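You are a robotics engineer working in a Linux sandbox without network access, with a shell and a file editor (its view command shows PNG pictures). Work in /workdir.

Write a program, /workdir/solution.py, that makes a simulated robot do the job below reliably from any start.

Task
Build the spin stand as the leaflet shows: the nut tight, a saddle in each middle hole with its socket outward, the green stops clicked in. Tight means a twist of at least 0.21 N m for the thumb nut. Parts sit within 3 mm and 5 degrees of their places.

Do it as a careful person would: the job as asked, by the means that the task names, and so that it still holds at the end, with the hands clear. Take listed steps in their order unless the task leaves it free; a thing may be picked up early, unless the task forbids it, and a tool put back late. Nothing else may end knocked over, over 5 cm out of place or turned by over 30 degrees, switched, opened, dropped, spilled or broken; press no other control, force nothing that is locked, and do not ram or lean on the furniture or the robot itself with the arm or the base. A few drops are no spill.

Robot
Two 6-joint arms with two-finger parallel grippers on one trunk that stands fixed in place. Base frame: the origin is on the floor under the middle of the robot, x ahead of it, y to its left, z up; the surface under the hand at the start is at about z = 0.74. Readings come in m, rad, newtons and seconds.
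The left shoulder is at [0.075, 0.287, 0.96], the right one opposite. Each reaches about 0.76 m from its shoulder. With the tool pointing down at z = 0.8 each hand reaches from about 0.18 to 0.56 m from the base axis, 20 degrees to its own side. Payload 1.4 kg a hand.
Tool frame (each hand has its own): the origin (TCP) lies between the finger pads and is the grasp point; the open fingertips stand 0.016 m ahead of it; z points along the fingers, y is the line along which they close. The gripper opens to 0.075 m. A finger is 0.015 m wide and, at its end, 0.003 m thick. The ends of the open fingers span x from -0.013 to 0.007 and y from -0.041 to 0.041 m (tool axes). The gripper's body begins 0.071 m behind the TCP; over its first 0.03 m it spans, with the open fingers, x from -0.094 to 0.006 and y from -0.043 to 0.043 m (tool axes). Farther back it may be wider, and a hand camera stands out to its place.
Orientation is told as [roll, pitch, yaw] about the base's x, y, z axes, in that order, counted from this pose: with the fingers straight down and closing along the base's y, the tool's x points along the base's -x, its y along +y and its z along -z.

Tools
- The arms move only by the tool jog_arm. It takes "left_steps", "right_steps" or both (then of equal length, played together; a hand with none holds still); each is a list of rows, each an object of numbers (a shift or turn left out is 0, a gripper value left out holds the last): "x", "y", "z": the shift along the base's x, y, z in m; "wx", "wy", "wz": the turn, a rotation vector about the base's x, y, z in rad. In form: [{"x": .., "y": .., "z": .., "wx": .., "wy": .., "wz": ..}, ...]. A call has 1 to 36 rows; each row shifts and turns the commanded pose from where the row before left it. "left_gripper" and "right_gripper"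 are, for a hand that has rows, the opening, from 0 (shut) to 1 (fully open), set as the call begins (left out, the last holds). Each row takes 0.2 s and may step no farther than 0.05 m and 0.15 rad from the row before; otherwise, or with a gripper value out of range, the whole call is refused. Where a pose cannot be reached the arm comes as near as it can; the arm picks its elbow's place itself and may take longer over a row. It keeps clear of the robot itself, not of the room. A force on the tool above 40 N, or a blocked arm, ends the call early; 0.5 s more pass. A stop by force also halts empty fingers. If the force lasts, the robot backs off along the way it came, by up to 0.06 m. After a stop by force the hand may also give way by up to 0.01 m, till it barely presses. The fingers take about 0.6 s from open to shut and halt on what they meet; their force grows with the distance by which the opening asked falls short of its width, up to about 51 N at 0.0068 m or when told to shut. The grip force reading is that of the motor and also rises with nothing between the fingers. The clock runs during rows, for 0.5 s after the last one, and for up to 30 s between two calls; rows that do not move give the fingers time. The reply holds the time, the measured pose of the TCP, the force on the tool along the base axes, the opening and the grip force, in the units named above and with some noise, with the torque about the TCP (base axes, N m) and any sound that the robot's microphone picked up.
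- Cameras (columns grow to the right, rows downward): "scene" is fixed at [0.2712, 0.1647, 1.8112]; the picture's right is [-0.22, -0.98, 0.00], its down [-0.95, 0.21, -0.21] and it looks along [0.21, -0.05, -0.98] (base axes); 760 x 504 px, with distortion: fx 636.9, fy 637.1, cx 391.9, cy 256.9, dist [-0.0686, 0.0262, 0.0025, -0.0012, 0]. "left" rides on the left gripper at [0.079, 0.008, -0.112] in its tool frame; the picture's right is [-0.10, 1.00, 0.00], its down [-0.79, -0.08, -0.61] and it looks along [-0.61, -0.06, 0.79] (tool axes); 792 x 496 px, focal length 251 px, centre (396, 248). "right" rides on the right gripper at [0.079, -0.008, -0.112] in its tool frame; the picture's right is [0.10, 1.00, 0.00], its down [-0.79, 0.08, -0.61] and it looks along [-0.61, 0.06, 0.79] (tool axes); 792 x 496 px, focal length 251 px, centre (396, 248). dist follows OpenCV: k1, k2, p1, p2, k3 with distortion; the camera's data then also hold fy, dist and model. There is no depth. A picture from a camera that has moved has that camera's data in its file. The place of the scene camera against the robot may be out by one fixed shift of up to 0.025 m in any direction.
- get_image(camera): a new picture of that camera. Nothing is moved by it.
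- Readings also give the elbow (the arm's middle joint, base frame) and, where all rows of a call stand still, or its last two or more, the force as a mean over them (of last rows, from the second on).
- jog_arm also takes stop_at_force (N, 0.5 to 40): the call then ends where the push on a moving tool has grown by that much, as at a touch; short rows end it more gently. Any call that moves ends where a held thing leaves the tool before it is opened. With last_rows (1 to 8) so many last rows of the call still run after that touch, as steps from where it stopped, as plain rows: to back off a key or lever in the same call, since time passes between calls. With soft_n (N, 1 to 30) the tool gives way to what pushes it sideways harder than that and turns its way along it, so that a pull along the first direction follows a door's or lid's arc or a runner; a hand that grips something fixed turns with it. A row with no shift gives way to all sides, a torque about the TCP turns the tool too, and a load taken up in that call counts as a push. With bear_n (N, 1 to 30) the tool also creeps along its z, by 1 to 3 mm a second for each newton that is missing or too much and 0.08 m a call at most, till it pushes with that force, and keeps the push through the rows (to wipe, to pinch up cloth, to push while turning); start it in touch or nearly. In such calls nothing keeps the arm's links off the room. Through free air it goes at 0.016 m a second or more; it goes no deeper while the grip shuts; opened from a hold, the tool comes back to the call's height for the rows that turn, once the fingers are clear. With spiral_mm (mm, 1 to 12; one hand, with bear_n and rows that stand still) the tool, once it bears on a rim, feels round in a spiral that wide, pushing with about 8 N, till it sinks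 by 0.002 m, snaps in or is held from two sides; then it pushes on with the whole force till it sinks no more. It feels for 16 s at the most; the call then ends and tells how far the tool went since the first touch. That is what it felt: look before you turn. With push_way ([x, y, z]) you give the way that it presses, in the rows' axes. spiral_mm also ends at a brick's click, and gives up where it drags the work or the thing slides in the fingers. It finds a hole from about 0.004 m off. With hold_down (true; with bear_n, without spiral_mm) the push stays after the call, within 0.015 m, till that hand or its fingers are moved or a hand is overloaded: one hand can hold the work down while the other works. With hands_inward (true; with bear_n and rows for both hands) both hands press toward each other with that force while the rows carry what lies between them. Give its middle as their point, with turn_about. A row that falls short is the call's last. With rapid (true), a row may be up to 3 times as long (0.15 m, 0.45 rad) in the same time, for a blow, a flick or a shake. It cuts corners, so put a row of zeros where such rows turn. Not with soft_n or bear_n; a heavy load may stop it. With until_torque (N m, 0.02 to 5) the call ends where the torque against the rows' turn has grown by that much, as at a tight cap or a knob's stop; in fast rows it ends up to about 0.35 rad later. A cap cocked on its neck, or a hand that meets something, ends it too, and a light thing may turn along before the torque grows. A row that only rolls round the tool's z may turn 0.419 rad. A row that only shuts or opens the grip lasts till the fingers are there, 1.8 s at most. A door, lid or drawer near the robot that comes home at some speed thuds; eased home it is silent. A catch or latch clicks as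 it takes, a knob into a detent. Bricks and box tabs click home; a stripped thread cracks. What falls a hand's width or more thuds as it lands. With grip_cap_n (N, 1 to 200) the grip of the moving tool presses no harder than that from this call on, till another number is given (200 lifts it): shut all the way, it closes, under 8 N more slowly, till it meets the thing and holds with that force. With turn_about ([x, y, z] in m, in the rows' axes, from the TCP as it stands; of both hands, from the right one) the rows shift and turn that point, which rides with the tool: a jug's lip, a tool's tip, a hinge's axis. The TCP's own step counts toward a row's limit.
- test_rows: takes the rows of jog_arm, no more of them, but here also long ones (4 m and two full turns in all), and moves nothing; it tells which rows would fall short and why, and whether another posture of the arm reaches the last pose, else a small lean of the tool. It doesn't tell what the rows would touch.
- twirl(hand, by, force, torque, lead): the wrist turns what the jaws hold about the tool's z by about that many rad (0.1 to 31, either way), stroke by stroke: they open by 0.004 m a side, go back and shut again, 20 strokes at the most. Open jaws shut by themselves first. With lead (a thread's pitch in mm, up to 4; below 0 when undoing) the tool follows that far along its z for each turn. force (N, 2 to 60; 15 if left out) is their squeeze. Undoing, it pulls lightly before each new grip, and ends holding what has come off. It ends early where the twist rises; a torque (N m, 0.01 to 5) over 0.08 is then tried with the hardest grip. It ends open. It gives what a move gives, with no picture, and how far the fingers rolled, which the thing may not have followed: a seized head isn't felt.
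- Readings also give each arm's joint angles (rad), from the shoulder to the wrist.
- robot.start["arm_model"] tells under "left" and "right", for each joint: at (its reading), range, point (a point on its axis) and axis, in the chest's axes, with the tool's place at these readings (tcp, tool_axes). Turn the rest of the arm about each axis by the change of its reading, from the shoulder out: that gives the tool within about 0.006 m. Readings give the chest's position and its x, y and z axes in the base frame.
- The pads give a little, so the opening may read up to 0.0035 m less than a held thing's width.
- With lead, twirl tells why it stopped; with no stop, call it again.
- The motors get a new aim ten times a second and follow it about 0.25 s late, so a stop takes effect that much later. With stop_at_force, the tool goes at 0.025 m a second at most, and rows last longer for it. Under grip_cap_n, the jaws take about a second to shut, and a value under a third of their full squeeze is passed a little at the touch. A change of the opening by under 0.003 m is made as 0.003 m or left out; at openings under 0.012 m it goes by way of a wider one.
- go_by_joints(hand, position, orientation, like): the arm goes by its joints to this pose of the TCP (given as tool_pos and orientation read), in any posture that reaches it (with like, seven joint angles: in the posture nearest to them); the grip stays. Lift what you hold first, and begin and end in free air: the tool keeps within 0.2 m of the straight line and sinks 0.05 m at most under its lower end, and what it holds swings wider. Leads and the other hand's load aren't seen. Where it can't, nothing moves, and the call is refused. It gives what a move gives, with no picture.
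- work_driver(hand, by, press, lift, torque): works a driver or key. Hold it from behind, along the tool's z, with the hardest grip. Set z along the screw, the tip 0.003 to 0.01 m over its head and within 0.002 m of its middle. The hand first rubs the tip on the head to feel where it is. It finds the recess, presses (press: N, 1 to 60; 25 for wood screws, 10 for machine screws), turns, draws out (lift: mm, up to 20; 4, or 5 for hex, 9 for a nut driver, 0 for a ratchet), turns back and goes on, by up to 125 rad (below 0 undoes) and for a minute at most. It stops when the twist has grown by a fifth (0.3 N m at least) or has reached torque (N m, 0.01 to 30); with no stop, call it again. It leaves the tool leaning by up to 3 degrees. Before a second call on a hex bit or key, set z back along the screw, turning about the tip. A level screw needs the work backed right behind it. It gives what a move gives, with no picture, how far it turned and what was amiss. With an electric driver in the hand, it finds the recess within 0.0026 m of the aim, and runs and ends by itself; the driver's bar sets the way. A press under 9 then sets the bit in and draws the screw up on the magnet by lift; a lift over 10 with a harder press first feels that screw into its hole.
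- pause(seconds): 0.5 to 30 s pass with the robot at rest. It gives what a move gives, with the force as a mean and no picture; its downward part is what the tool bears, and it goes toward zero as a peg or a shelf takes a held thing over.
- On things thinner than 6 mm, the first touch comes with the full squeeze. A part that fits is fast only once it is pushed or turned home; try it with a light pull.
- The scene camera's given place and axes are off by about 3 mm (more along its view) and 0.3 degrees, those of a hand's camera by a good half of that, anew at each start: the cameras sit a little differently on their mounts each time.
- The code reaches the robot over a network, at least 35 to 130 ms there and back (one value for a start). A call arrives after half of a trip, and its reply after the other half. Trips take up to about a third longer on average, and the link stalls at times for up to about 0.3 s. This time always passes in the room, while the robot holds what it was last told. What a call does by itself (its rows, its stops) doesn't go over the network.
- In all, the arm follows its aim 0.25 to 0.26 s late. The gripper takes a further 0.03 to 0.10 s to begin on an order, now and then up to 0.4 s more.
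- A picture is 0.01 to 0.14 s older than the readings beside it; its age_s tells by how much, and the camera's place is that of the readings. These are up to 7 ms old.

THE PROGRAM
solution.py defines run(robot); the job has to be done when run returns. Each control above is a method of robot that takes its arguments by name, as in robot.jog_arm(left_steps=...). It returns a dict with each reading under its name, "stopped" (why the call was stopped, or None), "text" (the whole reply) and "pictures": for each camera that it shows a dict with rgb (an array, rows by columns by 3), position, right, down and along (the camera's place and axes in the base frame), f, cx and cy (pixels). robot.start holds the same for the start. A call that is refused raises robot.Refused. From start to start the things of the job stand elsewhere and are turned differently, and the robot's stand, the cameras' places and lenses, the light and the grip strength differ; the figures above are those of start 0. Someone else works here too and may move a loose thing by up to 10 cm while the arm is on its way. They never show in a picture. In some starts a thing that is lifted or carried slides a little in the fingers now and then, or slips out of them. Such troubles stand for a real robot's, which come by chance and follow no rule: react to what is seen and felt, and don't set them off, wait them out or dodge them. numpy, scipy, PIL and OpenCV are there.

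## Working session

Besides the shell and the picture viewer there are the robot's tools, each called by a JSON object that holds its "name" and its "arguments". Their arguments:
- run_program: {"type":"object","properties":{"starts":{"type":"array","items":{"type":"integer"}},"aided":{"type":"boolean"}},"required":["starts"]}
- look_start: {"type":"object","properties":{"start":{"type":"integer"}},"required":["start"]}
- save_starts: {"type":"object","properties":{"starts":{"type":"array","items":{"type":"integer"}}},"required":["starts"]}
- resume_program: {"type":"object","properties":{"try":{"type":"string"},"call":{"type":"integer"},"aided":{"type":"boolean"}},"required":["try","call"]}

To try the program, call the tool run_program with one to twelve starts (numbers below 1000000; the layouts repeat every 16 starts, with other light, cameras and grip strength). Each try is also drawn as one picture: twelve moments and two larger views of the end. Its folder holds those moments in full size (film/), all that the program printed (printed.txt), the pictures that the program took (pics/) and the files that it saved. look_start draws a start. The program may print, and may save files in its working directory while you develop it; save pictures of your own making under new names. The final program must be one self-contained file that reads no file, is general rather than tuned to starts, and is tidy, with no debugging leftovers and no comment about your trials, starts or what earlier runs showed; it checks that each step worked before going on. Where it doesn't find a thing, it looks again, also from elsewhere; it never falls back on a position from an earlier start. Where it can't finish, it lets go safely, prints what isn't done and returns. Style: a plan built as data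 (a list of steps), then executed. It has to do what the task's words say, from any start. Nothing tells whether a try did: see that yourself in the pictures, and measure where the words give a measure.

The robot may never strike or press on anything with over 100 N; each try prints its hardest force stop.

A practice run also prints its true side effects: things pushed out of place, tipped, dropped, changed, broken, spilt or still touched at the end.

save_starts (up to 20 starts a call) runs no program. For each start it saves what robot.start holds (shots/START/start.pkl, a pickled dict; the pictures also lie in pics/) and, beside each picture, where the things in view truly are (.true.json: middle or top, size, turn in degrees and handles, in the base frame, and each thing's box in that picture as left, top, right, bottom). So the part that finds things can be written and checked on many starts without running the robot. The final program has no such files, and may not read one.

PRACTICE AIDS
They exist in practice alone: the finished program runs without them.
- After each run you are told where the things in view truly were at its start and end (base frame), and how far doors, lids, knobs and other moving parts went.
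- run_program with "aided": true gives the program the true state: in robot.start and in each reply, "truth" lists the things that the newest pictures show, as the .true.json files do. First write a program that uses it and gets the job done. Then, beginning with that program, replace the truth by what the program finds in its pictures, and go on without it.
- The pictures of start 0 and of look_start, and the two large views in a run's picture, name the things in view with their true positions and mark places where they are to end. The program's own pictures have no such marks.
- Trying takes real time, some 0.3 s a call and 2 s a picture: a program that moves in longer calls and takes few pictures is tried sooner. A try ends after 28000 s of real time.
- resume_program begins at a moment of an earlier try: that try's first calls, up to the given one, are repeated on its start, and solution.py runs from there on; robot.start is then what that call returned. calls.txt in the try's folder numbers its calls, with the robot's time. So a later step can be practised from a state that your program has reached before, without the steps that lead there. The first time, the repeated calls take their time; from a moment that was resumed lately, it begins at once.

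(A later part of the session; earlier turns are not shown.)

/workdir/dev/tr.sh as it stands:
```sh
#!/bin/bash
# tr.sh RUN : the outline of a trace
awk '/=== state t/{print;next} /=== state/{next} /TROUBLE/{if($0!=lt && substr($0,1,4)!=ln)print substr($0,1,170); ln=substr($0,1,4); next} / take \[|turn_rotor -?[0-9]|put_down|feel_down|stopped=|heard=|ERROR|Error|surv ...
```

{"name": "run_program", "arguments": {"starts": [21,23,29,17,18,22]}}

```text
start 21: the program ran to its end; ended at 628 s after 336 calls; force stops 0; side effects: none; picture: runs/028_start21/film.png
truly, at the start (base frame, m): bearing ring middle [0.533, -0.015, 0.76], turned -90.0 degrees; ball cage middle [0.601, -0.013, 0.761], turned -86.0 degrees; bearing ring middle [0.533, -0.085, 0.76], turned -90.0 degrees; red hub middle [0.382, 0.311, 0.778], turned -5.0 degrees; silver arm middle [0.678, 0.278, 0.757], turned -90.0 degrees; black arm middle [0.711, -0.069, 0.745], turned -91.0 degrees; clamp disc middle [0.603, -0.085, 0.76], turned -90.0 degrees; yellow saddle middle [0.481, 0.238, 0.749], turned -9.0 degrees; yellow saddle middle [0.575, 0.374, 0.749], turned 24.0 degrees; yellow saddle middle [0.593, 0.225, 0.749], turned 153.0 degrees; yellow saddle middle [0.534, 0.467, 0.749], turned -106.0 degrees; thumb nut middle [0.378, -0.019, 0.746], turned 64.0 degrees; green stop peg middle [0.444, -0.04, 0.748], turned 127.0 degrees; green stop peg middle [0.43, -0.244, 0.748], turned 61.0 degrees; green stop peg middle [0.554, -0.215, 0.748], turned 151.0 degrees; green stop peg middle [0.395, -0.077, 0.748], turned -6.0 degrees
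truly, at the end (base frame, m): bearing ring middle [0.508, 0.11, 0.772], turned 160.0 degrees; ball cage middle [0.508, 0.109, 0.777], turned -70.0 degrees; bearing ring middle [0.508, 0.11, 0.782], turned -52.0 degrees; red hub middle [0.508, 0.11, 0.822], turned -25.0 degrees; silver arm middle [0.5, 0.117, 0.852], turned 63.0 degrees; black arm middle [0.711, -0.069, 0.745], turned -91.0 degrees; clamp disc middle [0.603, -0.085, 0.76], turned -90.0 degrees; yellow saddle middle [0.481, 0.238, 0.749], turned -9.0 degrees; yellow saddle middle [0.575, 0.374, 0.749], turned 24.0 degrees; yellow saddle middle [0.593, 0.225, 0.749], turned 153.0 degrees; yellow saddle middle [0.534, 0.467, 0.749], turned -106.0 degrees; thumb nut middle [0.378, -0.019, 0.746], turned 64.0 degrees; green stop peg middle [0.444, -0.04, 0.748], turned 127.0 degrees; green stop peg middle [0.43, -0.244, 0.748], turned 61.0 degrees; green stop peg middle [0.554, -0.215, 0.748], turned 151.0 degrees; green stop peg middle [0.395, -0.077, 0.748], turned -6.0 degrees
Trouble with the upper bearing ring: the right hand's goal is not as planned
Trouble with the upper bearing ring: the right hand's goal is not as planned
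Trouble with the silver arm: the silver arm slipped out of the fingers
stop at trouble no silver arm in sight

start 23: the program ran to its end; ended at 561 s after 281 calls; force stops 0; side effects: none; picture: runs/028_start23/film.png
truly, at the start (base frame, m): bearing ring middle [0.483, -0.065, 0.76], turned -90.0 degrees; ball cage middle [0.553, -0.065, 0.761], turned -90.0 degrees; bearing ring middle [0.483, -0.135, 0.76], turned -90.0 degrees; red hub middle [0.371, 0.29, 0.778], turned 175.0 degrees; silver arm middle [0.671, 0.259, 0.745], turned 95.0 degrees; black arm middle [0.628, -0.108, 0.757], turned -90.0 degrees; clamp disc middle [0.553, -0.135, 0.76], turned -90.0 degrees; yellow saddle middle [0.328, -0.046, 0.749], turned 91.0 degrees; yellow saddle middle [0.472, 0.313, 0.749], turned 172.0 degrees; yellow saddle middle [0.513, 0.251, 0.749], turned 163.0 degrees; yellow saddle middle [0.395, 0.433, 0.749], turned 22.0 degrees; thumb nut middle [0.405, -0.06, 0.746], turned 92.0 degrees; green stop peg middle [0.523, -0.256, 0.748], turned 156.0 degrees; green stop peg middle [0.381, -0.256, 0.748], turned -180.0 degrees; green stop peg middle [0.387, -0.145, 0.748], turned 29.0 degrees; green stop peg middle [0.581, 0.052, 0.748], turned -96.0 degrees
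truly, at the end (base frame, m): bearing ring middle [0.685, 0.295, 0.781], turned 172.0 degrees; red hub middle [0.691, 0.295, 0.831], turned -41.0 degrees; silver arm middle [0.667, 0.259, 0.745], turned 93.0 degrees; black arm middle [0.628, -0.108, 0.757], turned -90.0 degrees; clamp disc middle [0.553, -0.135, 0.76], turned -90.0 degrees; yellow saddle middle [0.328, -0.046, 0.749], turned 91.0 degrees; yellow saddle middle [0.472, 0.313, 0.749], turned 172.0 degrees; yellow saddle middle [0.513, 0.251, 0.749], turned 163.0 degrees; yellow saddle middle [0.395, 0.433, 0.749], turned 22.0 degrees; thumb nut middle [0.405, -0.06, 0.746], turned 92.0 degrees; green stop peg middle [0.523, -0.256, 0.748], turned 156.0 degrees; green stop peg middle [0.381, -0.256, 0.748], turned -180.0 degrees; green stop peg middle [0.387, -0.145, 0.748], turned 29.0 degrees; green stop peg middle [0.581, 0.052, 0.748], turned -96.0 degrees; spin stand leaflet middle [0.836, 0.085, 0.873], turned -95.0 degrees; round foot middle [0.686, 0.295, 0.791], turned 161.0 degrees
Trouble with the silver arm: the silver arm is not where it was
Trouble with the silver arm: the silver arm is not where it was
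Trouble with the silver arm: no good grip on the silver arm
stop at trouble the silver arm is not where it was

start 29: the program ran to its end; ended at 674 s after 363 calls; force stops 0; side effects: none; picture: runs/028_start29/film.png
truly, at the start (base frame, m): bearing ring middle [0.483, 0.035, 0.76], turned -90.0 degrees; ball cage middle [0.553, 0.035, 0.761], turned -90.0 degrees; bearing ring middle [0.483, -0.035, 0.76], turned -90.0 degrees; red hub middle [0.313, 0.225, 0.778], turned 133.0 degrees; silver arm middle [0.68, 0.268, 0.745], turned -88.0 degrees; black arm middle [0.628, -0.008, 0.757], turned -90.0 degrees; clamp disc middle [0.553, -0.035, 0.76], turned -90.0 degrees; yellow saddle middle [0.41, 0.356, 0.749], turned -75.0 degrees; yellow saddle middle [0.35, 0.436, 0.749], turned 106.0 degrees; yellow saddle middle [0.579, 0.236, 0.749], turned 176.0 degrees; yellow saddle middle [0.525, 0.523, 0.749], turned -3.0 degrees; thumb nut middle [0.295, 0.071, 0.746], turned 97.0 degrees; green stop peg middle [0.344, 0.045, 0.748], turned -43.0 degrees; green stop peg middle [0.564, 0.087, 0.748], turned -179.0 degrees; green stop peg middle [0.687, 0.007, 0.748], turned 113.0 degrees; green stop peg middle [0.408, -0.175, 0.748], turned 134.0 degrees
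truly, at the end (base frame, m): red hub middle [0.458, 0.16, 0.822], turned 78.0 degrees; silver arm middle [0.654, 0.52, 0.745], turned -79.0 degrees; black arm middle [0.628, -0.008, 0.757], turned -90.0 degrees; clamp disc middle [0.553, -0.035, 0.76], turned -90.0 degrees; yellow saddle middle [0.41, 0.356, 0.749], turned -75.0 degrees; yellow saddle middle [0.579, 0.236, 0.749], turned 176.0 degrees; yellow saddle middle [0.525, 0.523, 0.749], turned -3.0 degrees; thumb nut middle [0.295, 0.071, 0.746], turned 97.0 degrees; green stop peg middle [0.344, 0.045, 0.748], turned -43.0 degrees; green stop peg middle [0.531, 0.381, 0.748], turned 10.0 degrees; green stop peg middle [0.687, 0.007, 0.748], turned 113.0 degrees; green stop peg middle [0.408, -0.175, 0.748], turned 134.0 degrees; spin stand leaflet middle [0.829, 0.214, 0.873], turned -90.0 degrees; round foot middle [0.458, 0.16, 0.782], turned -90.0 degrees
Trouble with the silver arm: no good grip on the silver arm
Trouble with the silver arm: no good grip on the silver arm
Trouble with the silver arm: no good grip on the silver arm
stop at trouble no good grip on the silver arm

start 17: the program ran to its end; ended at 701 s after 383 calls; force stops 2, the hardest at 47 N; side effects: none; picture: runs/028_start17/film.png
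truly, at the start (base frame, m): bearing ring middle [0.483, 0.035, 0.76], turned -90.0 degrees; ball cage middle [0.555, 0.034, 0.761], turned -86.0 degrees; bearing ring middle [0.483, -0.035, 0.76], turned -90.0 degrees; red hub middle [0.321, 0.284, 0.778], turned 135.0 degrees; silver arm middle [0.637, 0.365, 0.757], turned -90.0 degrees; black arm middle [0.628, -0.008, 0.757], turned -90.0 degrees; clamp disc middle [0.553, -0.035, 0.76], turned -90.0 degrees; yellow saddle middle [0.294, 0.036, 0.749], turned 91.0 degrees; yellow saddle middle [0.43, 0.373, 0.749], turned 142.0 degrees; yellow saddle middle [0.549, 0.305, 0.749], turned 47.0 degrees; yellow saddle middle [0.51, 0.496, 0.749], turned -141.0 degrees; thumb nut middle [0.524, -0.188, 0.746], turned -4.0 degrees; green stop peg middle [0.342, 0.155, 0.748], turned -28.0 degrees; green stop peg middle [0.31, -0.103, 0.748], turned -66.0 degrees; green stop peg middle [0.665, -0.006, 0.748], turned -152.0 degrees; green stop peg middle [0.664, -0.203, 0.748], turned 101.0 degrees
truly, at the end (base frame, m): red hub middle [0.458, 0.16, 0.822], turned -175.0 degrees; silver arm middle [0.458, 0.16, 0.839], turned -84.0 degrees; black arm middle [0.454, 0.164, 0.85], turned 7.0 degrees; clamp disc middle [0.553, -0.035, 0.76], turned -90.0 degrees; yellow saddle middle [0.294, 0.036, 0.749], turned 91.0 degrees; yellow saddle middle [0.43, 0.373, 0.749], turned 142.0 degrees; yellow saddle middle [0.549, 0.305, 0.749], turned 47.0 degrees; yellow saddle middle [0.51, 0.496, 0.749], turned -141.0 degrees; thumb nut middle [0.524, -0.188, 0.746], turned -4.0 degrees; green stop peg middle [0.342, 0.155, 0.748], turned -28.0 degrees; green stop peg middle [0.31, -0.103, 0.748], turned -66.0 degrees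; green stop peg middle [0.665, -0.006, 0.748], turned -152.0 degrees; green stop peg middle [0.664, -0.203, 0.748], turned 101.0 degrees; pink divider middle [0.475, -0.82, 0.802], turned -90.0 degrees; pink divider middle [0.515, -0.82, 0.802], turned -90.0 degrees; teal divider middle [0.559, -0.82, 0.802], turned -90.0 degrees
Trouble with the black arm: the black arm slipped out of the fingers
Trouble with the black arm: the black arm is not where it was
Trouble with the black arm: the right arm fell short: stopped in row 1 (right hand): the force on the tool passed its limit at 40 N (the readings are from after the stop); the commanded pose is now the measured one
stop at trouble the right arm fell short: stopped in row 4 (right hand): the force on the tool passed its limit at 47 N (the readings are from after the stop); the commanded pose is now the measured one

start 18: the program ran to its end; ended at 1467 s after 730 calls; force stops 0; side effects: none; picture: runs/028_start18/film.png
truly, at the start (base frame, m): bearing ring middle [0.483, 0.035, 0.76], turned -90.0 degrees; ball cage middle [0.553, 0.035, 0.761], turned -90.0 degrees; bearing ring middle [0.483, -0.035, 0.76], turned -90.0 degrees; red hub middle [0.304, 0.329, 0.778], turned -20.0 degrees; silver arm middle [0.628, 0.328, 0.757], turned -90.0 degrees; black arm middle [0.645, -0.126, 0.752], turned -95.0 degrees; clamp disc middle [0.553, -0.035, 0.76], turned -90.0 degrees; yellow saddle middle [0.425, 0.324, 0.749], turned -164.0 degrees; yellow saddle middle [0.433, 0.478, 0.749], turned 20.0 degrees; yellow saddle middle [0.552, 0.308, 0.749], turned 168.0 degrees; yellow saddle middle [0.497, 0.4, 0.749], turned 2.0 degrees; thumb nut middle [0.339, -0.022, 0.746],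 turned -66.0 degrees; green stop peg middle [0.582, 0.149, 0.748], turned 30.0 degrees; green stop peg middle [0.413, -0.032, 0.748], turned -178.0 degrees; green stop peg middle [0.573, 0.096, 0.748], turned -61.0 degrees; green stop peg middle [0.404, 0.007, 0.748], turned 178.0 degrees
truly, at the end (base frame, m): red hub middle [0.457, 0.162, 0.822], turned -66.0 degrees; silver arm middle [0.458, 0.161, 0.839], turned -64.0 degrees; black arm middle [0.458, 0.162, 0.839], turned -156.0 degrees; clamp disc middle [0.457, 0.162, 0.846], turned 88.0 degrees; yellow saddle middle [0.501, 0.071, 0.844], turned -64.0 degrees; yellow saddle middle [0.549, 0.202, 0.844], turned 24.0 degrees; thumb nut middle [0.457, 0.162, 0.854], turned -173.0 degrees; green stop peg middle [0.582, 0.149, 0.748], turned 30.0 degrees; green stop peg middle [0.413, -0.032, 0.748], turned -178.0 degrees; green stop peg middle [0.325, -0.126, 0.748], turned -14.0 degrees; green stop peg middle [0.404, 0.007, 0.748], turned 178.0 degrees; round foot middle [0.458, 0.162, 0.782], turned -90.0 degrees; spin stand leaflet middle [0.812, 0.163, 0.873], turned -86.0 degrees
Trouble with the silver arm: the silver arm doesn't go into its place
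Trouble with the black arm: the right arm fell short: out of reach
Trouble with the saddles: the saddle is not where it was
stop at trouble no saddle in sight

start 22: the program ran to its end; ended at 1511 s after 751 calls; force stops 0; side effects: cs saddle3 is still touched; cs stop3 is still touched; picture: runs/028_start22/film.png
truly, at the start (base frame, m): bearing ring middle [0.483, -0.015, 0.76], turned -90.0 degrees; ball cage middle [0.553, -0.015, 0.761], turned -90.0 degrees; bearing ring middle [0.483, -0.085, 0.76], turned -90.0 degrees; red hub middle [0.33, 0.291, 0.778], turned 169.0 degrees; silver arm middle [0.628, 0.278, 0.757], turned -90.0 degrees; black arm middle [0.628, -0.058, 0.757], turned -90.0 degrees; clamp disc middle [0.553, -0.085, 0.76], turned -90.0 degrees; yellow saddle middle [0.315, 0.119, 0.749], turned 172.0 degrees; yellow saddle middle [0.471, 0.28, 0.749], turned 96.0 degrees; yellow saddle middle [0.494, 0.356, 0.749], turned 178.0 degrees; yellow saddle middle [0.519, 0.439, 0.749], turned 26.0 degrees; thumb nut middle [0.358, -0.032, 0.746], turned 116.0 degrees; green stop peg middle [0.412, -0.043, 0.748], turned 167.0 degrees; green stop peg middle [0.526, -0.221, 0.748], turned -59.0 degrees; green stop peg middle [0.342, -0.228, 0.748], turned -177.0 degrees; green stop peg middle [0.674, -0.003, 0.748], turned 5.0 degrees
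truly, at the end (base frame, m): red hub middle [0.461, 0.111, 0.822], turned 78.0 degrees; silver arm middle [0.461, 0.112, 0.839], turned -13.0 degrees; black arm middle [0.461, 0.112, 0.839], turned 79.0 degrees; clamp disc middle [0.461, 0.112, 0.846], turned 145.0 degrees; yellow saddle middle [0.363, 0.133, 0.844], turned 167.0 degrees; yellow saddle middle [0.479, 0.21, 0.844], turned 80.0 degrees; yellow saddle middle [0.559, 0.09, 0.844], turned -13.0 degrees; yellow saddle middle [0.437, 0.013, 0.853], turned -104.0 degrees; thumb nut middle [0.461, 0.111, 0.854], turned -61.0 degrees; green stop peg middle [0.412, -0.043, 0.748], turned 167.0 degrees; green stop peg middle [0.351, 0.136, 0.861], turned -50.0 degrees; green stop peg middle [0.342, -0.228, 0.748], turned -177.0 degrees; green stop peg middle [0.433, 0.0, 0.874], turned -60.0 degrees; round foot middle [0.461, 0.111, 0.782], turned -88.0 degrees; spin stand leaflet middle [0.804, 0.118, 0.873], turned -90.0 degrees
Trouble with the black arm: the right hand's goal is not as planned
Trouble with the black arm: the black arm is not where it was
Trouble with the green stops: the right arm fell short: out of reach
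stop at trouble the green stop doesn't go into its place
```

```bash
cd /workdir; sort -n /tmp/mem.txt | tail -1; for s in 21 23 29 17 18 22; do echo "== $s $(tail -1 runs/028_start$s/trace.txt | cut -c1-60)"; cat runs/028_start$s/printed.txt | cut -c1-200; done
```

```text
1345
== 21  336 === state t4 at call 336 cpu 94
Trouble with the upper bearing ring: the right hand's goal is not as planned
Trouble with the upper bearing ring: the right hand's goal is not as planned
Trouble with the silver arm: the silver arm slipped out of the fingers
stop at trouble no silver arm in sight
== 23  281 === state t4 at call 281 cpu 111
Trouble with the silver arm: the silver arm is not where it was
Trouble with the silver arm: the silver arm is not where it was
Trouble with the silver arm: no good grip on the silver arm
stop at trouble the silver arm is not where it was
== 29  363 === state t4 at call 363 cpu 176
Trouble with the silver arm: no good grip on the silver arm
Trouble with the silver arm: no good grip on the silver arm
Trouble with the silver arm: no good grip on the silver arm
stop at trouble no good grip on the silver arm
== 17  383 === state t4 at call 383 cpu 81
Trouble with the black arm: the black arm slipped out of the fingers
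Trouble with the black arm: the black arm is not where it was
Trouble with the black arm: the right arm fell short: stopped in row 1 (right hand): the force on the tool passed its limit at 40 N (the readings are from after the stop); the commanded pose is now th
stop at trouble the right arm fell short: stopped in row 4 (right hand): the force on the tool passed its limit at 47 N (the readings are from after the stop); the commanded pose is now the measured o
== 18  730 === state t4 at call 730 cpu 121
Trouble with the silver arm: the silver arm doesn't go into its place
Trouble with the black arm: the right arm fell short: out of reach
Trouble with the saddles: the saddle is not where it was
stop at trouble no saddle in sight
== 22  751 === state t4 at call 751 cpu 119
Trouble with the black arm: the right hand's goal is not as planned
Trouble with the black arm: the black arm is not where it was
Trouble with the green stops: the right arm fell short: out of reach
stop at trouble the green stop doesn't go into its place
```

```bash
cd /workdir; for s in 21 23 29 17 18 22; do d=runs/028_start$s; echo "$s: $(ls $d/pics/*.png | wc -l) pics; $(ls -tr --time-style=+%H:%M -l $d/state_* | awk '{sub(/.*state_/,"",$7); sub(/.pkl/,"",$7); printf "%s@%s ",$7,$6}')"; done; ls -l --time-style=+%H:%M runs/028_start22/ | head -8; uptime
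```

```text
21: 141 pics; survey0@05:21 m1@05:22 m2@05:24 t1@05:24 survey1@05:26 t2@05:27 survey2@05:28 m3@05:30 m4@05:32 t3@05:35 survey3@05:36 t4@05:36 
23: 119 pics; survey0@05:20 m1@05:22 m2@05:24 m3@05:25 m4@05:27 t1@05:27 survey1@05:28 t2@05:29 survey2@05:30 t3@05:32 survey3@05:33 t4@05:33 
29: 160 pics; survey0@05:20 make_room0@05:22 m1@05:23 m2@05:24 m3@05:25 m4@05:27 t1@05:28 survey1@05:29 t2@05:31 survey2@05:32 t3@05:33 survey3@05:34 t4@05:36 
17: 159 pics; survey0@05:20 m1@05:22 m2@05:23 m3@05:24 m4@05:25 m5@05:29 t1@05:34 survey1@05:36 t2@05:36 survey2@05:37 t3@05:39 t4@05:39 
18: 285 pics; survey0@05:20 make_room0@05:22 m1@05:23 m2@05:24 m3@05:25 m4@05:27 t1@05:30 survey1@05:32 m5@05:33 t2@05:40 survey2@05:42 m6@05:46 m7@05:51 m8@05:52 tighten2@06:06 t3@06:06 survey3@06:08 m9@06:10 m10@06:12 m11@06:13 t4@06:13 
22: 272 pics; survey0@05:21 m1@05:23 m2@05:24 m3@05:26 m4@05:28 m5@05:30 t1@05:34 survey1@05:36 t2@05:36 survey2@05:37 m6@05:40 m7@05:42 m8@05:44 tighten2@05:58 m9@06:00 m10@06:02 m11@06:03 m12@06:06 m13@06:10 t3@06:11 survey3@06:12 t4@06:21 
total 5376
-rw-r--r-- 1 agent agent   15703 00:00 calls.txt
drwxr-xr-x 2 agent agent    4096 06:23 film
-rw-r--r-- 1 agent agent 1677901 00:00 film.png
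-rw-r--r-- 1 agent agent 2902177 06:21 log.pkl
drwxr-xr-x 2 agent agent   20480 06:19 pics
-rw-r--r-- 1 agent agent     256 06:21 printed.txt
-rw-r--r-- 1 agent agent     119 05:19 solution.py
 06:24:21 up  7:03,  0 users,  load average: 0.00, 0.00, 0.03
```

```bash
cd /workdir; dev/tr.sh 028_start23 | head -40; grep -n " drag \|-> \[none\]" runs/028_start23/trace.txt | head -20
```

```text
 2 survey
 25   take [right bearing ring@[486 -68  18] [486.5 -71.9  31.6] y-80 l-16 r-0 open50 turn0 c0.7]
       height 0.005681
 59   take [right ball cage@[556 -68  18] [553.2 -65.4  31.6] y140 l-20 r0 open50 turn0 c1.0]
       height 0.005819
 97   take [right bearing ring@[ 486 -139   19] [ 483.6 -136.6   32.0] y130 l-16 r0 open50 turn0 c0.7]
       height 0.003453
 125 take [left red hub@[372 288   0] [371.9 288.7  58.9] y106 l4 r0 open70 turn0 c0.1]
 155 lower.feel_down l rows2 trail[ -1.8   3.1 -20.4] F[0.1 1.1 4.0] Tz0.00 open54.9
 161      TROUBLE the silver arm is not where it was
 161 === state t1 at call 161 cpu 33
 164 survey
 187 take [left silver arm@[670 259   0] [665.4 296.7  18.6] y93 l4 r-15 open36 turn0 c2.6]
 189      TROUBLE the silver arm is not where it was
 189 === state t2 at call 189 cpu 50
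 192 survey
 217      TROUBLE the left hand's goal is not as planned
 219      TROUBLE the left hand's goal is not as planned
 221      TROUBLE the left hand's goal is not as planned
 223      TROUBLE the left hand's goal is not as planned
 225      TROUBLE the left hand's goal is not as planned
 227      TROUBLE the left hand's goal is not as planned
 241      TROUBLE the left hand's goal is not as planned
 243      TROUBLE the left hand's goal is not as planned
 245      TROUBLE the left hand's goal is not as planned
 247      TROUBLE the left hand's goal is not as planned
 249      TROUBLE the left hand's goal is not as planned
 249 === state t3 at call 249 cpu 94
 252 survey
 275 take [right silver arm@[ 631 -111   13] [ 628.1 -151.0   29.0] y90 l17 r-20 open36 turn0 c2.5]
 281      TROUBLE the silver arm is not where it was
 281 === state t4 at call 281 cpu 111
372: 159   drag silver arm@[673 258   0]
520: 215   drag silver arm@[743  73  15]
530: 217   drag silver arm@[747  73  15]
540: 219   drag silver arm@[748  74  15]
550: 221   drag silver arm@[749  75  15]
560: 223   drag silver arm@[748  76  15]
570: 225   drag silver arm@[748  77  15]
580: 227   drag silver arm@[749  77  15]
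602: 239   drag silver arm@[747 102  18]
612: 241   drag silver arm@[750 102  18]
622: 243   drag silver arm@[750 100  18]
632: 245   drag silver arm@[748 101  18]
642: 247   drag silver arm@[748 101  18]
```

View /workdir/runs/028_start23/film.png

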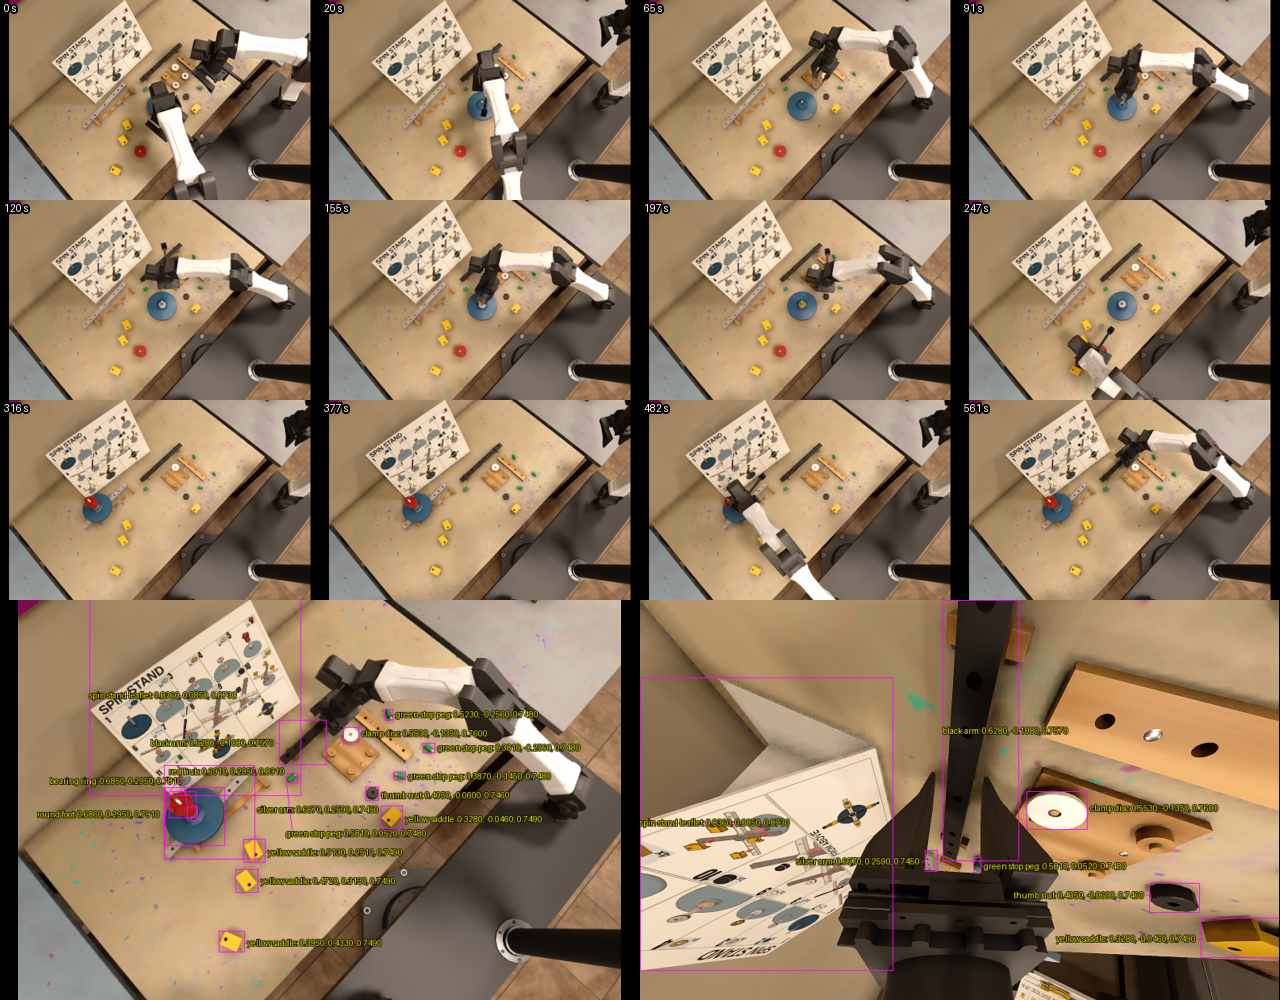

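```bash
cd /workdir; awk '$1>=146 && $1<=161' runs/028_start23/trace.txt | cut -c1-175
```

```text
 146    look left hits 30/33 sd0.50 tool [459.7  57.2 144.7] y50 l4 r0 vs model [ 0.3  0.1 -0.2]
 146      fit fit_held red hub q0.61 n391 d[-0.3 -0.6  0.6]mm [-0.2 -0.2  0.1]deg
 146      fit fit_held red hub q0.60 n390 d[-0.1 -0.5  0.3]mm [-0.2 -0.2  0.1]deg
 146      fit refit_carrier base q0.51 n370 d[-0.3 -0.2  0.1]mm [ 0.0 -0.0 -0.0]deg
 147      align.sink_to l rows10 trail[ 0.1  0.1 -0.2] F[ 8.5 -3.9 -1.5] Tz0.01 open54.9
 148    look left hits 30/33 sd0.49 tool [459.9  56.6 145.6] y50 l4 r0 vs model [-0.0  0.2 -0.1]
 148      fit fit_held red hub q0.62 n392 d[-0.2 -0.6  0.5]mm [-0.1 -0.2  0.1]deg
 148      fit fit_held red hub q0.61 n390 d[-0.1 -0.5  0.3]mm [-0.2 -0.2  0.1]deg
 148      fit refit_carrier base q0.51 n374 d[-0.3 -0.2  0.1]mm [ 0.0 -0.0 -0.0]deg
 149      align.sink_to l rows10 trail[-0.1  0.1  1.6] F[ 2.4 -1.4 -1.4] Tz0.02 open54.9
 150    look left hits 30/33 sd0.49 tool [459.7  56.1 147.6] y49 l3 r0 vs model [ 0.1 -0.2  0.0]
 150      fit fit_held red hub q0.62 n391 d[-0.3 -0.6  0.5]mm [-0.2 -0.2  0.1]deg
 150      fit fit_held red hub q0.61 n390 d[-0.1 -0.6  0.3]mm [-0.2 -0.2  0.1]deg
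 150      fit refit_carrier base q0.50 n374 d[-0.2 -0.2  0.1]mm [ 0.0 -0.0 -0.0]deg
 151      align.sink_to l rows10 trail[ 0.1 -0.2 -0.4] F[ 7.1 -4.1 -1.3] Tz0.02 open54.9
 151    -> [459.5  56.9 145.8] y50 l4 r0
 151   lower left [459.5  56.9 145.8] y50 l4 r0 0.041
 152      glide_to.follow l rows7 trail[0.3 0.4 1.9] F[ 4.4 -3.6 -1.0] Tz0.04 open54.9
 153      glide_to.follow l rows4 trail[0.1 0.7 2.5] F[ 3.6 -2.2 -0.1] Tz0.03 open54.9
 154      glide_to.follow l rows5 trail[-0.2  0.3  4.8] F[ 1.4 -1.4  0.7] Tz0.06 open54.9
 155      lower.feel_down l rows2 trail[ -1.8   3.1 -20.4] F[0.1 1.1 4.0] Tz0.00 open54.9
 155   height_over left base@[460  57   0] [   0.0    0.0 -696.0] y-60 l180 r0
 156    look left hits 30/35 sd0.43 tool [458.4  57.2 101.7] y48 l4 r-3 vs model [ 0.2 -0.9  0.5]
 156      fit fit_held red hub q0.61 n399 d[-1.8 -0.4  1.9]mm [ 0.4  1.3 -0.2]deg
 156      fit fit_held red hub q0.62 n398 d[-1.3 -0.2  1.3]mm [ 0.3  1.2 -0.2]deg
 156      fit refit_carrier base q0.53 n363 d[-0.2 -0.1  0.1]mm [ 0.0 -0.0 -0.0]deg
 156    -> 0.001872
 156  let_go left 0.007
 157     let_go.set_opening l rows1 trail[-2.4  0.4 -0.1] F[-5.2  2.5  0.7] Tz0.04 open63.0
 158     glide_to.follow l rows4 trail[-5.0  0.9 -5.1] F[ 0.8 -0.4 -2.3] Tz0.03 open63.0
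 158  check_seated left red hub@[460  57  44]
 159   look left hits 31/36 sd0.45 tool [451.1  59.8 120.7] y47 l3 r-1 vs model [-0.4 -0.3 -0.3]
 159     fit fit_mounted red hub q0.60 n352 d[-0.4 -0.4  2.1]mm [ 0.3 -0.4 -2.7]deg
 159 === state m4 at call 159 cpu 30
 159 === step 7 the silver arm
 159 mount silver arm
 159  fetch silver arm
 159   drag silver arm@[673 258   0]
 159    reach [left silver arm@[673 258   0] [655.3 395.2  25.0] y120 l-0 r-25 open0 turn0 c0.0]
 159     go left [626.0 378.3  97.5] y120 l-0 r-25 0
 160        go.follow l rows13 trail[ 16.8 -32.7  23.1] F[-2.1  0.4  1.0] Tz-0.10 open0.0
 160     align left . [1.0 0.0 9.5] 2
 161      look left hits 29/37 sd0.81 tool [631.7 365.1 105.2] y120 l-7 r-24 vs model [ 0.4 -0.4 -0.2]
 161        fit fit_lying silver arm q0.21 n325 d[4.8 2.8 0.0]mm [ 0.0 -0.0  1.6]deg
 161      TROUBLE the silver arm is not where it was
 161     TROUBLE the silver arm is not where it was
 161    TROUBLE the silver arm is not where it was
 161   TROUBLE the silver arm is not where it was
 161  TROUBLE the silver arm is not where it was
 161 === state t1 at call 161 cpu 33
 161 === step 0 freeing the hands
 161 free_hands
```

```bash
cd /workdir; for s in 21 29 17; do echo "== $s"; dev/tr.sh 028_start$s | cut -c1-140| awk '{k=$0; sub(/^ *[0-9]+/,"",k); if(k!=l)print; l=k}'; done
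```

```text
== 21
 2 survey
 25   take [left bearing ring@[533 -19  18] [528.1 -21.7  30.4] y-150 l-28 r0 open50 turn0 c1.7]
       height 0.006713
 57   take [right ball cage@[601 -18  18] [596.7 -20.2  31.4] y30 l36 r-0 open50 turn0 c2.9]
       height 0.007288
 97   take [right bearing ring@[532 -90  19] [528.5 -91.2  31.7] y20 l32 r-0 open50 turn0 c2.7]
 113    TROUBLE the right hand's goal is not as planned
 113 === state t1 at call 113 cpu 25
 113 put_down right arr(588, 4, 4) arr(588,)
 124 survey
 147 take [right bearing ring@[ 573 -331    0] [ 568.7 -331.4   15.9] y-0 l32 r-0 open50 turn0 c2.7]
 161    TROUBLE the right hand's goal is not as planned
 161 === state t2 at call 161 cpu 45
 161 put_down right arr(590, 4, 4) arr(590,)
 172 survey
 195 take [right bearing ring@[ 544 -330    0] [ 540.3 -327.9   15.9] y-30 l32 r0 open50 turn0 c2.7]
 218 lower.feel_down r rows2 trail[  0.1  -3.5 -10.7] F[-1.3  0.2  5.9] Tz-0.07 open32.0
 222 take [left red hub@[381 308   0] [380.8 309.6  58.5] y104 l-4 r0 open70 turn0 c0.2]
 248 lower.feel_down l rows2 trail[ 0.9 -0.1 -6.3] F[-0.9  1.4  4.5] Tz-0.04 open55.0
 252 take [left silver arm@[679 275  12] [674.7 312.6  28.2] y90 l9 r-26 open36 turn0 c2.9]
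 283 lower.feel_down l rows2 trail[0.0 0.0 0.0] F[-1.1  0.6  3.2] Tz0.04 open23.0 stopped=stopped in row 2 (left hand): it sank and bears ag
       height 0.01429
 302 lower.feel_down l rows2 trail[0.0 0.0 0.0] F[0.9 0.4 3.0] Tz0.02 open22.5 stopped=stopped in row 2 (left hand): it sank and bears again
       height 0.02203
 310    TROUBLE the silver arm slipped out of the fingers
 310 === state t3 at call 310 cpu 73
 313 survey
 336   TROUBLE no silver arm in sight
 336 === state t4 at call 336 cpu 94
== 29
 2 survey
 25   take [left green stop@[559  89   8] [575.7  90.3  17.6] y1 l24 r-6 open30 turn0 c4.0]
 35   put_down left arr(300, 4, 4) arr(300,)
 45   take [left bearing ring@[492  37  18] [490.3  35.7  32.0] y-140 l-8 r-0 open50 turn0 c0.4]
       height 0.003164
 75   take [left ball cage@[563  37  18] [559.1  34.9  31.6] y-150 l-20 r0 open50 turn0 c1.9]
       height 0.004373
 106 take [left bearing ring@[492 -34  18] [490.0 -31.8  31.8] y-40 l24 r-0 open50 turn0 c1.4]
 133 take [left red hub@[320 228   0] [320.2 228.7  58.9] y84 l4 r0 open70 turn0 c0.1]
 161 lower.feel_down l rows2 trail[ -2.8   3.0 -19.1] F[-0.3  0.7  4.0] Tz-0.09 open54.7
 167      TROUBLE the left hand's goal is not as planned
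 189 === state t1 at call 189 cpu 61
 192 survey
 217      TROUBLE the left hand's goal is not as planned
 263 === state t2 at call 263 cpu 99
 266 survey
 291      TROUBLE the left hand's goal is not as planned
 313 === state t3 at call 313 cpu 135
 316 survey
 341      TROUBLE the left hand's goal is not as planned
 363 === state t4 at call 363 cpu 176
== 17
 2 survey
 25   take [left bearing ring@[495  35  18] [493.4  33.4  32.0] y-140 l-8 r-0 open50 turn0 c0.3]
       height 0.004721
 55   take [left ball cage@[568  33  18] [564.4  35.1  32.1] y-30 l28 r0 open50 turn0 c1.9]
       height 0.003594
 86   take [left bearing ring@[495 -36  18] [495.7 -32.2  31.3] y80 l-16 r0 open50 turn0 c1.0]
 115 take [left red hub@[332 285   0] [332.6 285.1  58.8] y-35 l4 r0 open70 turn0 c0.1]
 149 take [left silver arm@[651 367  12] [648.0 328.9  28.5] y-90 l9 r20 open36 turn0 c1.8]
       height 0.003873
 197 lower.feel_down l rows2 trail[0.0 0.0 0.0] F[0.0 0.6 4.5] Tz-0.02 open21.8 stopped=stopped in row 2 (left hand): it sank and bears agai
       height 0.02202
 211 lower.feel_down l rows2 trail[0.0 0.0 0.0] F[-1.2  0.2  4.0] Tz0.00 open21.4 stopped=stopped in row 2 (left hand): it sank and bears ag
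       height -0.007677
 215 take [left black arm@[640  -9  13] [636.4  31.8  28.4] y-90 l26 r26 open36 turn0 c5.0]
 244 lower.feel_down l rows2 trail[ 1.0 -2.2  4.5] F[-2.0  0.8  4.8] Tz0.01 open23.1
       height 0.01813
 261 lower.feel_down l rows2 trail[3.3 3.3 6.3] F[-1.4  1.6  4.8] Tz-0.02 open23.1
       height 0.0231
 280    TROUBLE the black arm slipped out of the fingers
 280 === state t1 at call 280 cpu 43
 283 survey
 306 take [right black arm@[ 476 -453   -1] [ 433.5 -452.4   15.4] y-0 l36 r0 open36 turn0 c4.1]
 310      TROUBLE the black arm is not where it was
 310 === state t2 at call 310 cpu 61
 313 survey
 336 take [right black arm@[ 442 -449    0] [ 399.6 -448.7   16.0] y-0 l36 r0 open36 turn0 c4.2]
 348      TROUBLE the black arm lies otherwise
 348 take [right black arm@[ 436 -452   -1] [ 393.5 -452.1   15.7] y-0 l36 r0 open36 turn0 c4.2]
 354      TROUBLE the black arm lies otherwise
 354 take [right black arm@[ 430 -453   -1] [ 387.2 -452.3   15.6] y-0 l36 r-0 open36 turn0 c4.2]
 360      TROUBLE the black arm lies otherwise
 360 take [right black arm@[ 424 -453   -2] [ 381.1 -452.2   15.8] y-0 l36 r-0 open36 turn0 c4.3]
 366      TROUBLE the black arm lies otherwise
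 366 take [right black arm@[ 418 -453   -3] [ 375.0 -452.7   15.4] y-1 l36 r-0 open36 turn0 c4.3]
 381 take.set_opening r rows1 trail[0.0 0.0 0.0] F[-10.4   4.1  22.2] Tz-0.09 open13.3 stopped=stopped in row 1 (right hand): the force on t
 381    TROUBLE the right arm fell short: stopped in row 1 (right hand): the force on the tool passed its limit at 40 N (the readings are fr
 381 === state t3 at call 381 cpu 81
 383 glide_to.follow r rows5 trail[0.0 0.0 0.0] F[  7.8  -2.1 -12.5] Tz0.04 open13.3 stopped=stopped in row 4 (right hand): the force on the
 383  TROUBLE the right arm fell short: stopped in row 4 (right hand): the force on the tool passed its limit at 47 N (the readings are from
 383 === state t4 at call 383 cpu 81
```

```bash
cd /workdir; ls; wc -l src/*.py dev/*.py; cat solution.py | head -30; pkill -f mem.txt; free -m
```

```text
build.py
dev
mont.py
pics
runs
shots
solution.py
src
start0
tmp
   106 src/a_geometry.py
   101 src/b_kinematics.py
   144 src/c_views.py
   181 src/d_mapping.py
   125 src/e_shapes.py
   175 src/f_parts.py
    30 src/f_seats.py
   152 src/g_fitting.py
   117 src/g_search.py
   141 src/h_hand.py
   494 src/i_planning.py
   182 src/j_eyes.py
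   298 src/k_builder.py
    95 dev/ba0.py
    41 dev/det.py
    28 dev/dragsim.py
     6 dev/ed.py
    35 dev/exp0.py
    34 dev/fing.py
    43 dev/fing2.py
   115 dev/harness.py
    21 dev/jt.py
    34 dev/kin0.py
  2246 dev/lib.py
    55 dev/meas.py
    27 dev/ov.py
    53 dev/plansim.py
    32 dev/rec.py
    23 dev/stiff.py
     4 dev/stub.py
    28 dev/tones.py
    28 dev/tools.py
    74 dev/v0.py
  5268 total
import sys; sys.path.insert(0,'/workdir/dev')
from harness import *
def run(robot):
    drive(begin(robot),troubles=4)
               total        used        free      shared  buff/cache   available
Mem:            3984         289        3752          13         132        3694
Swap:              0           0           0
```

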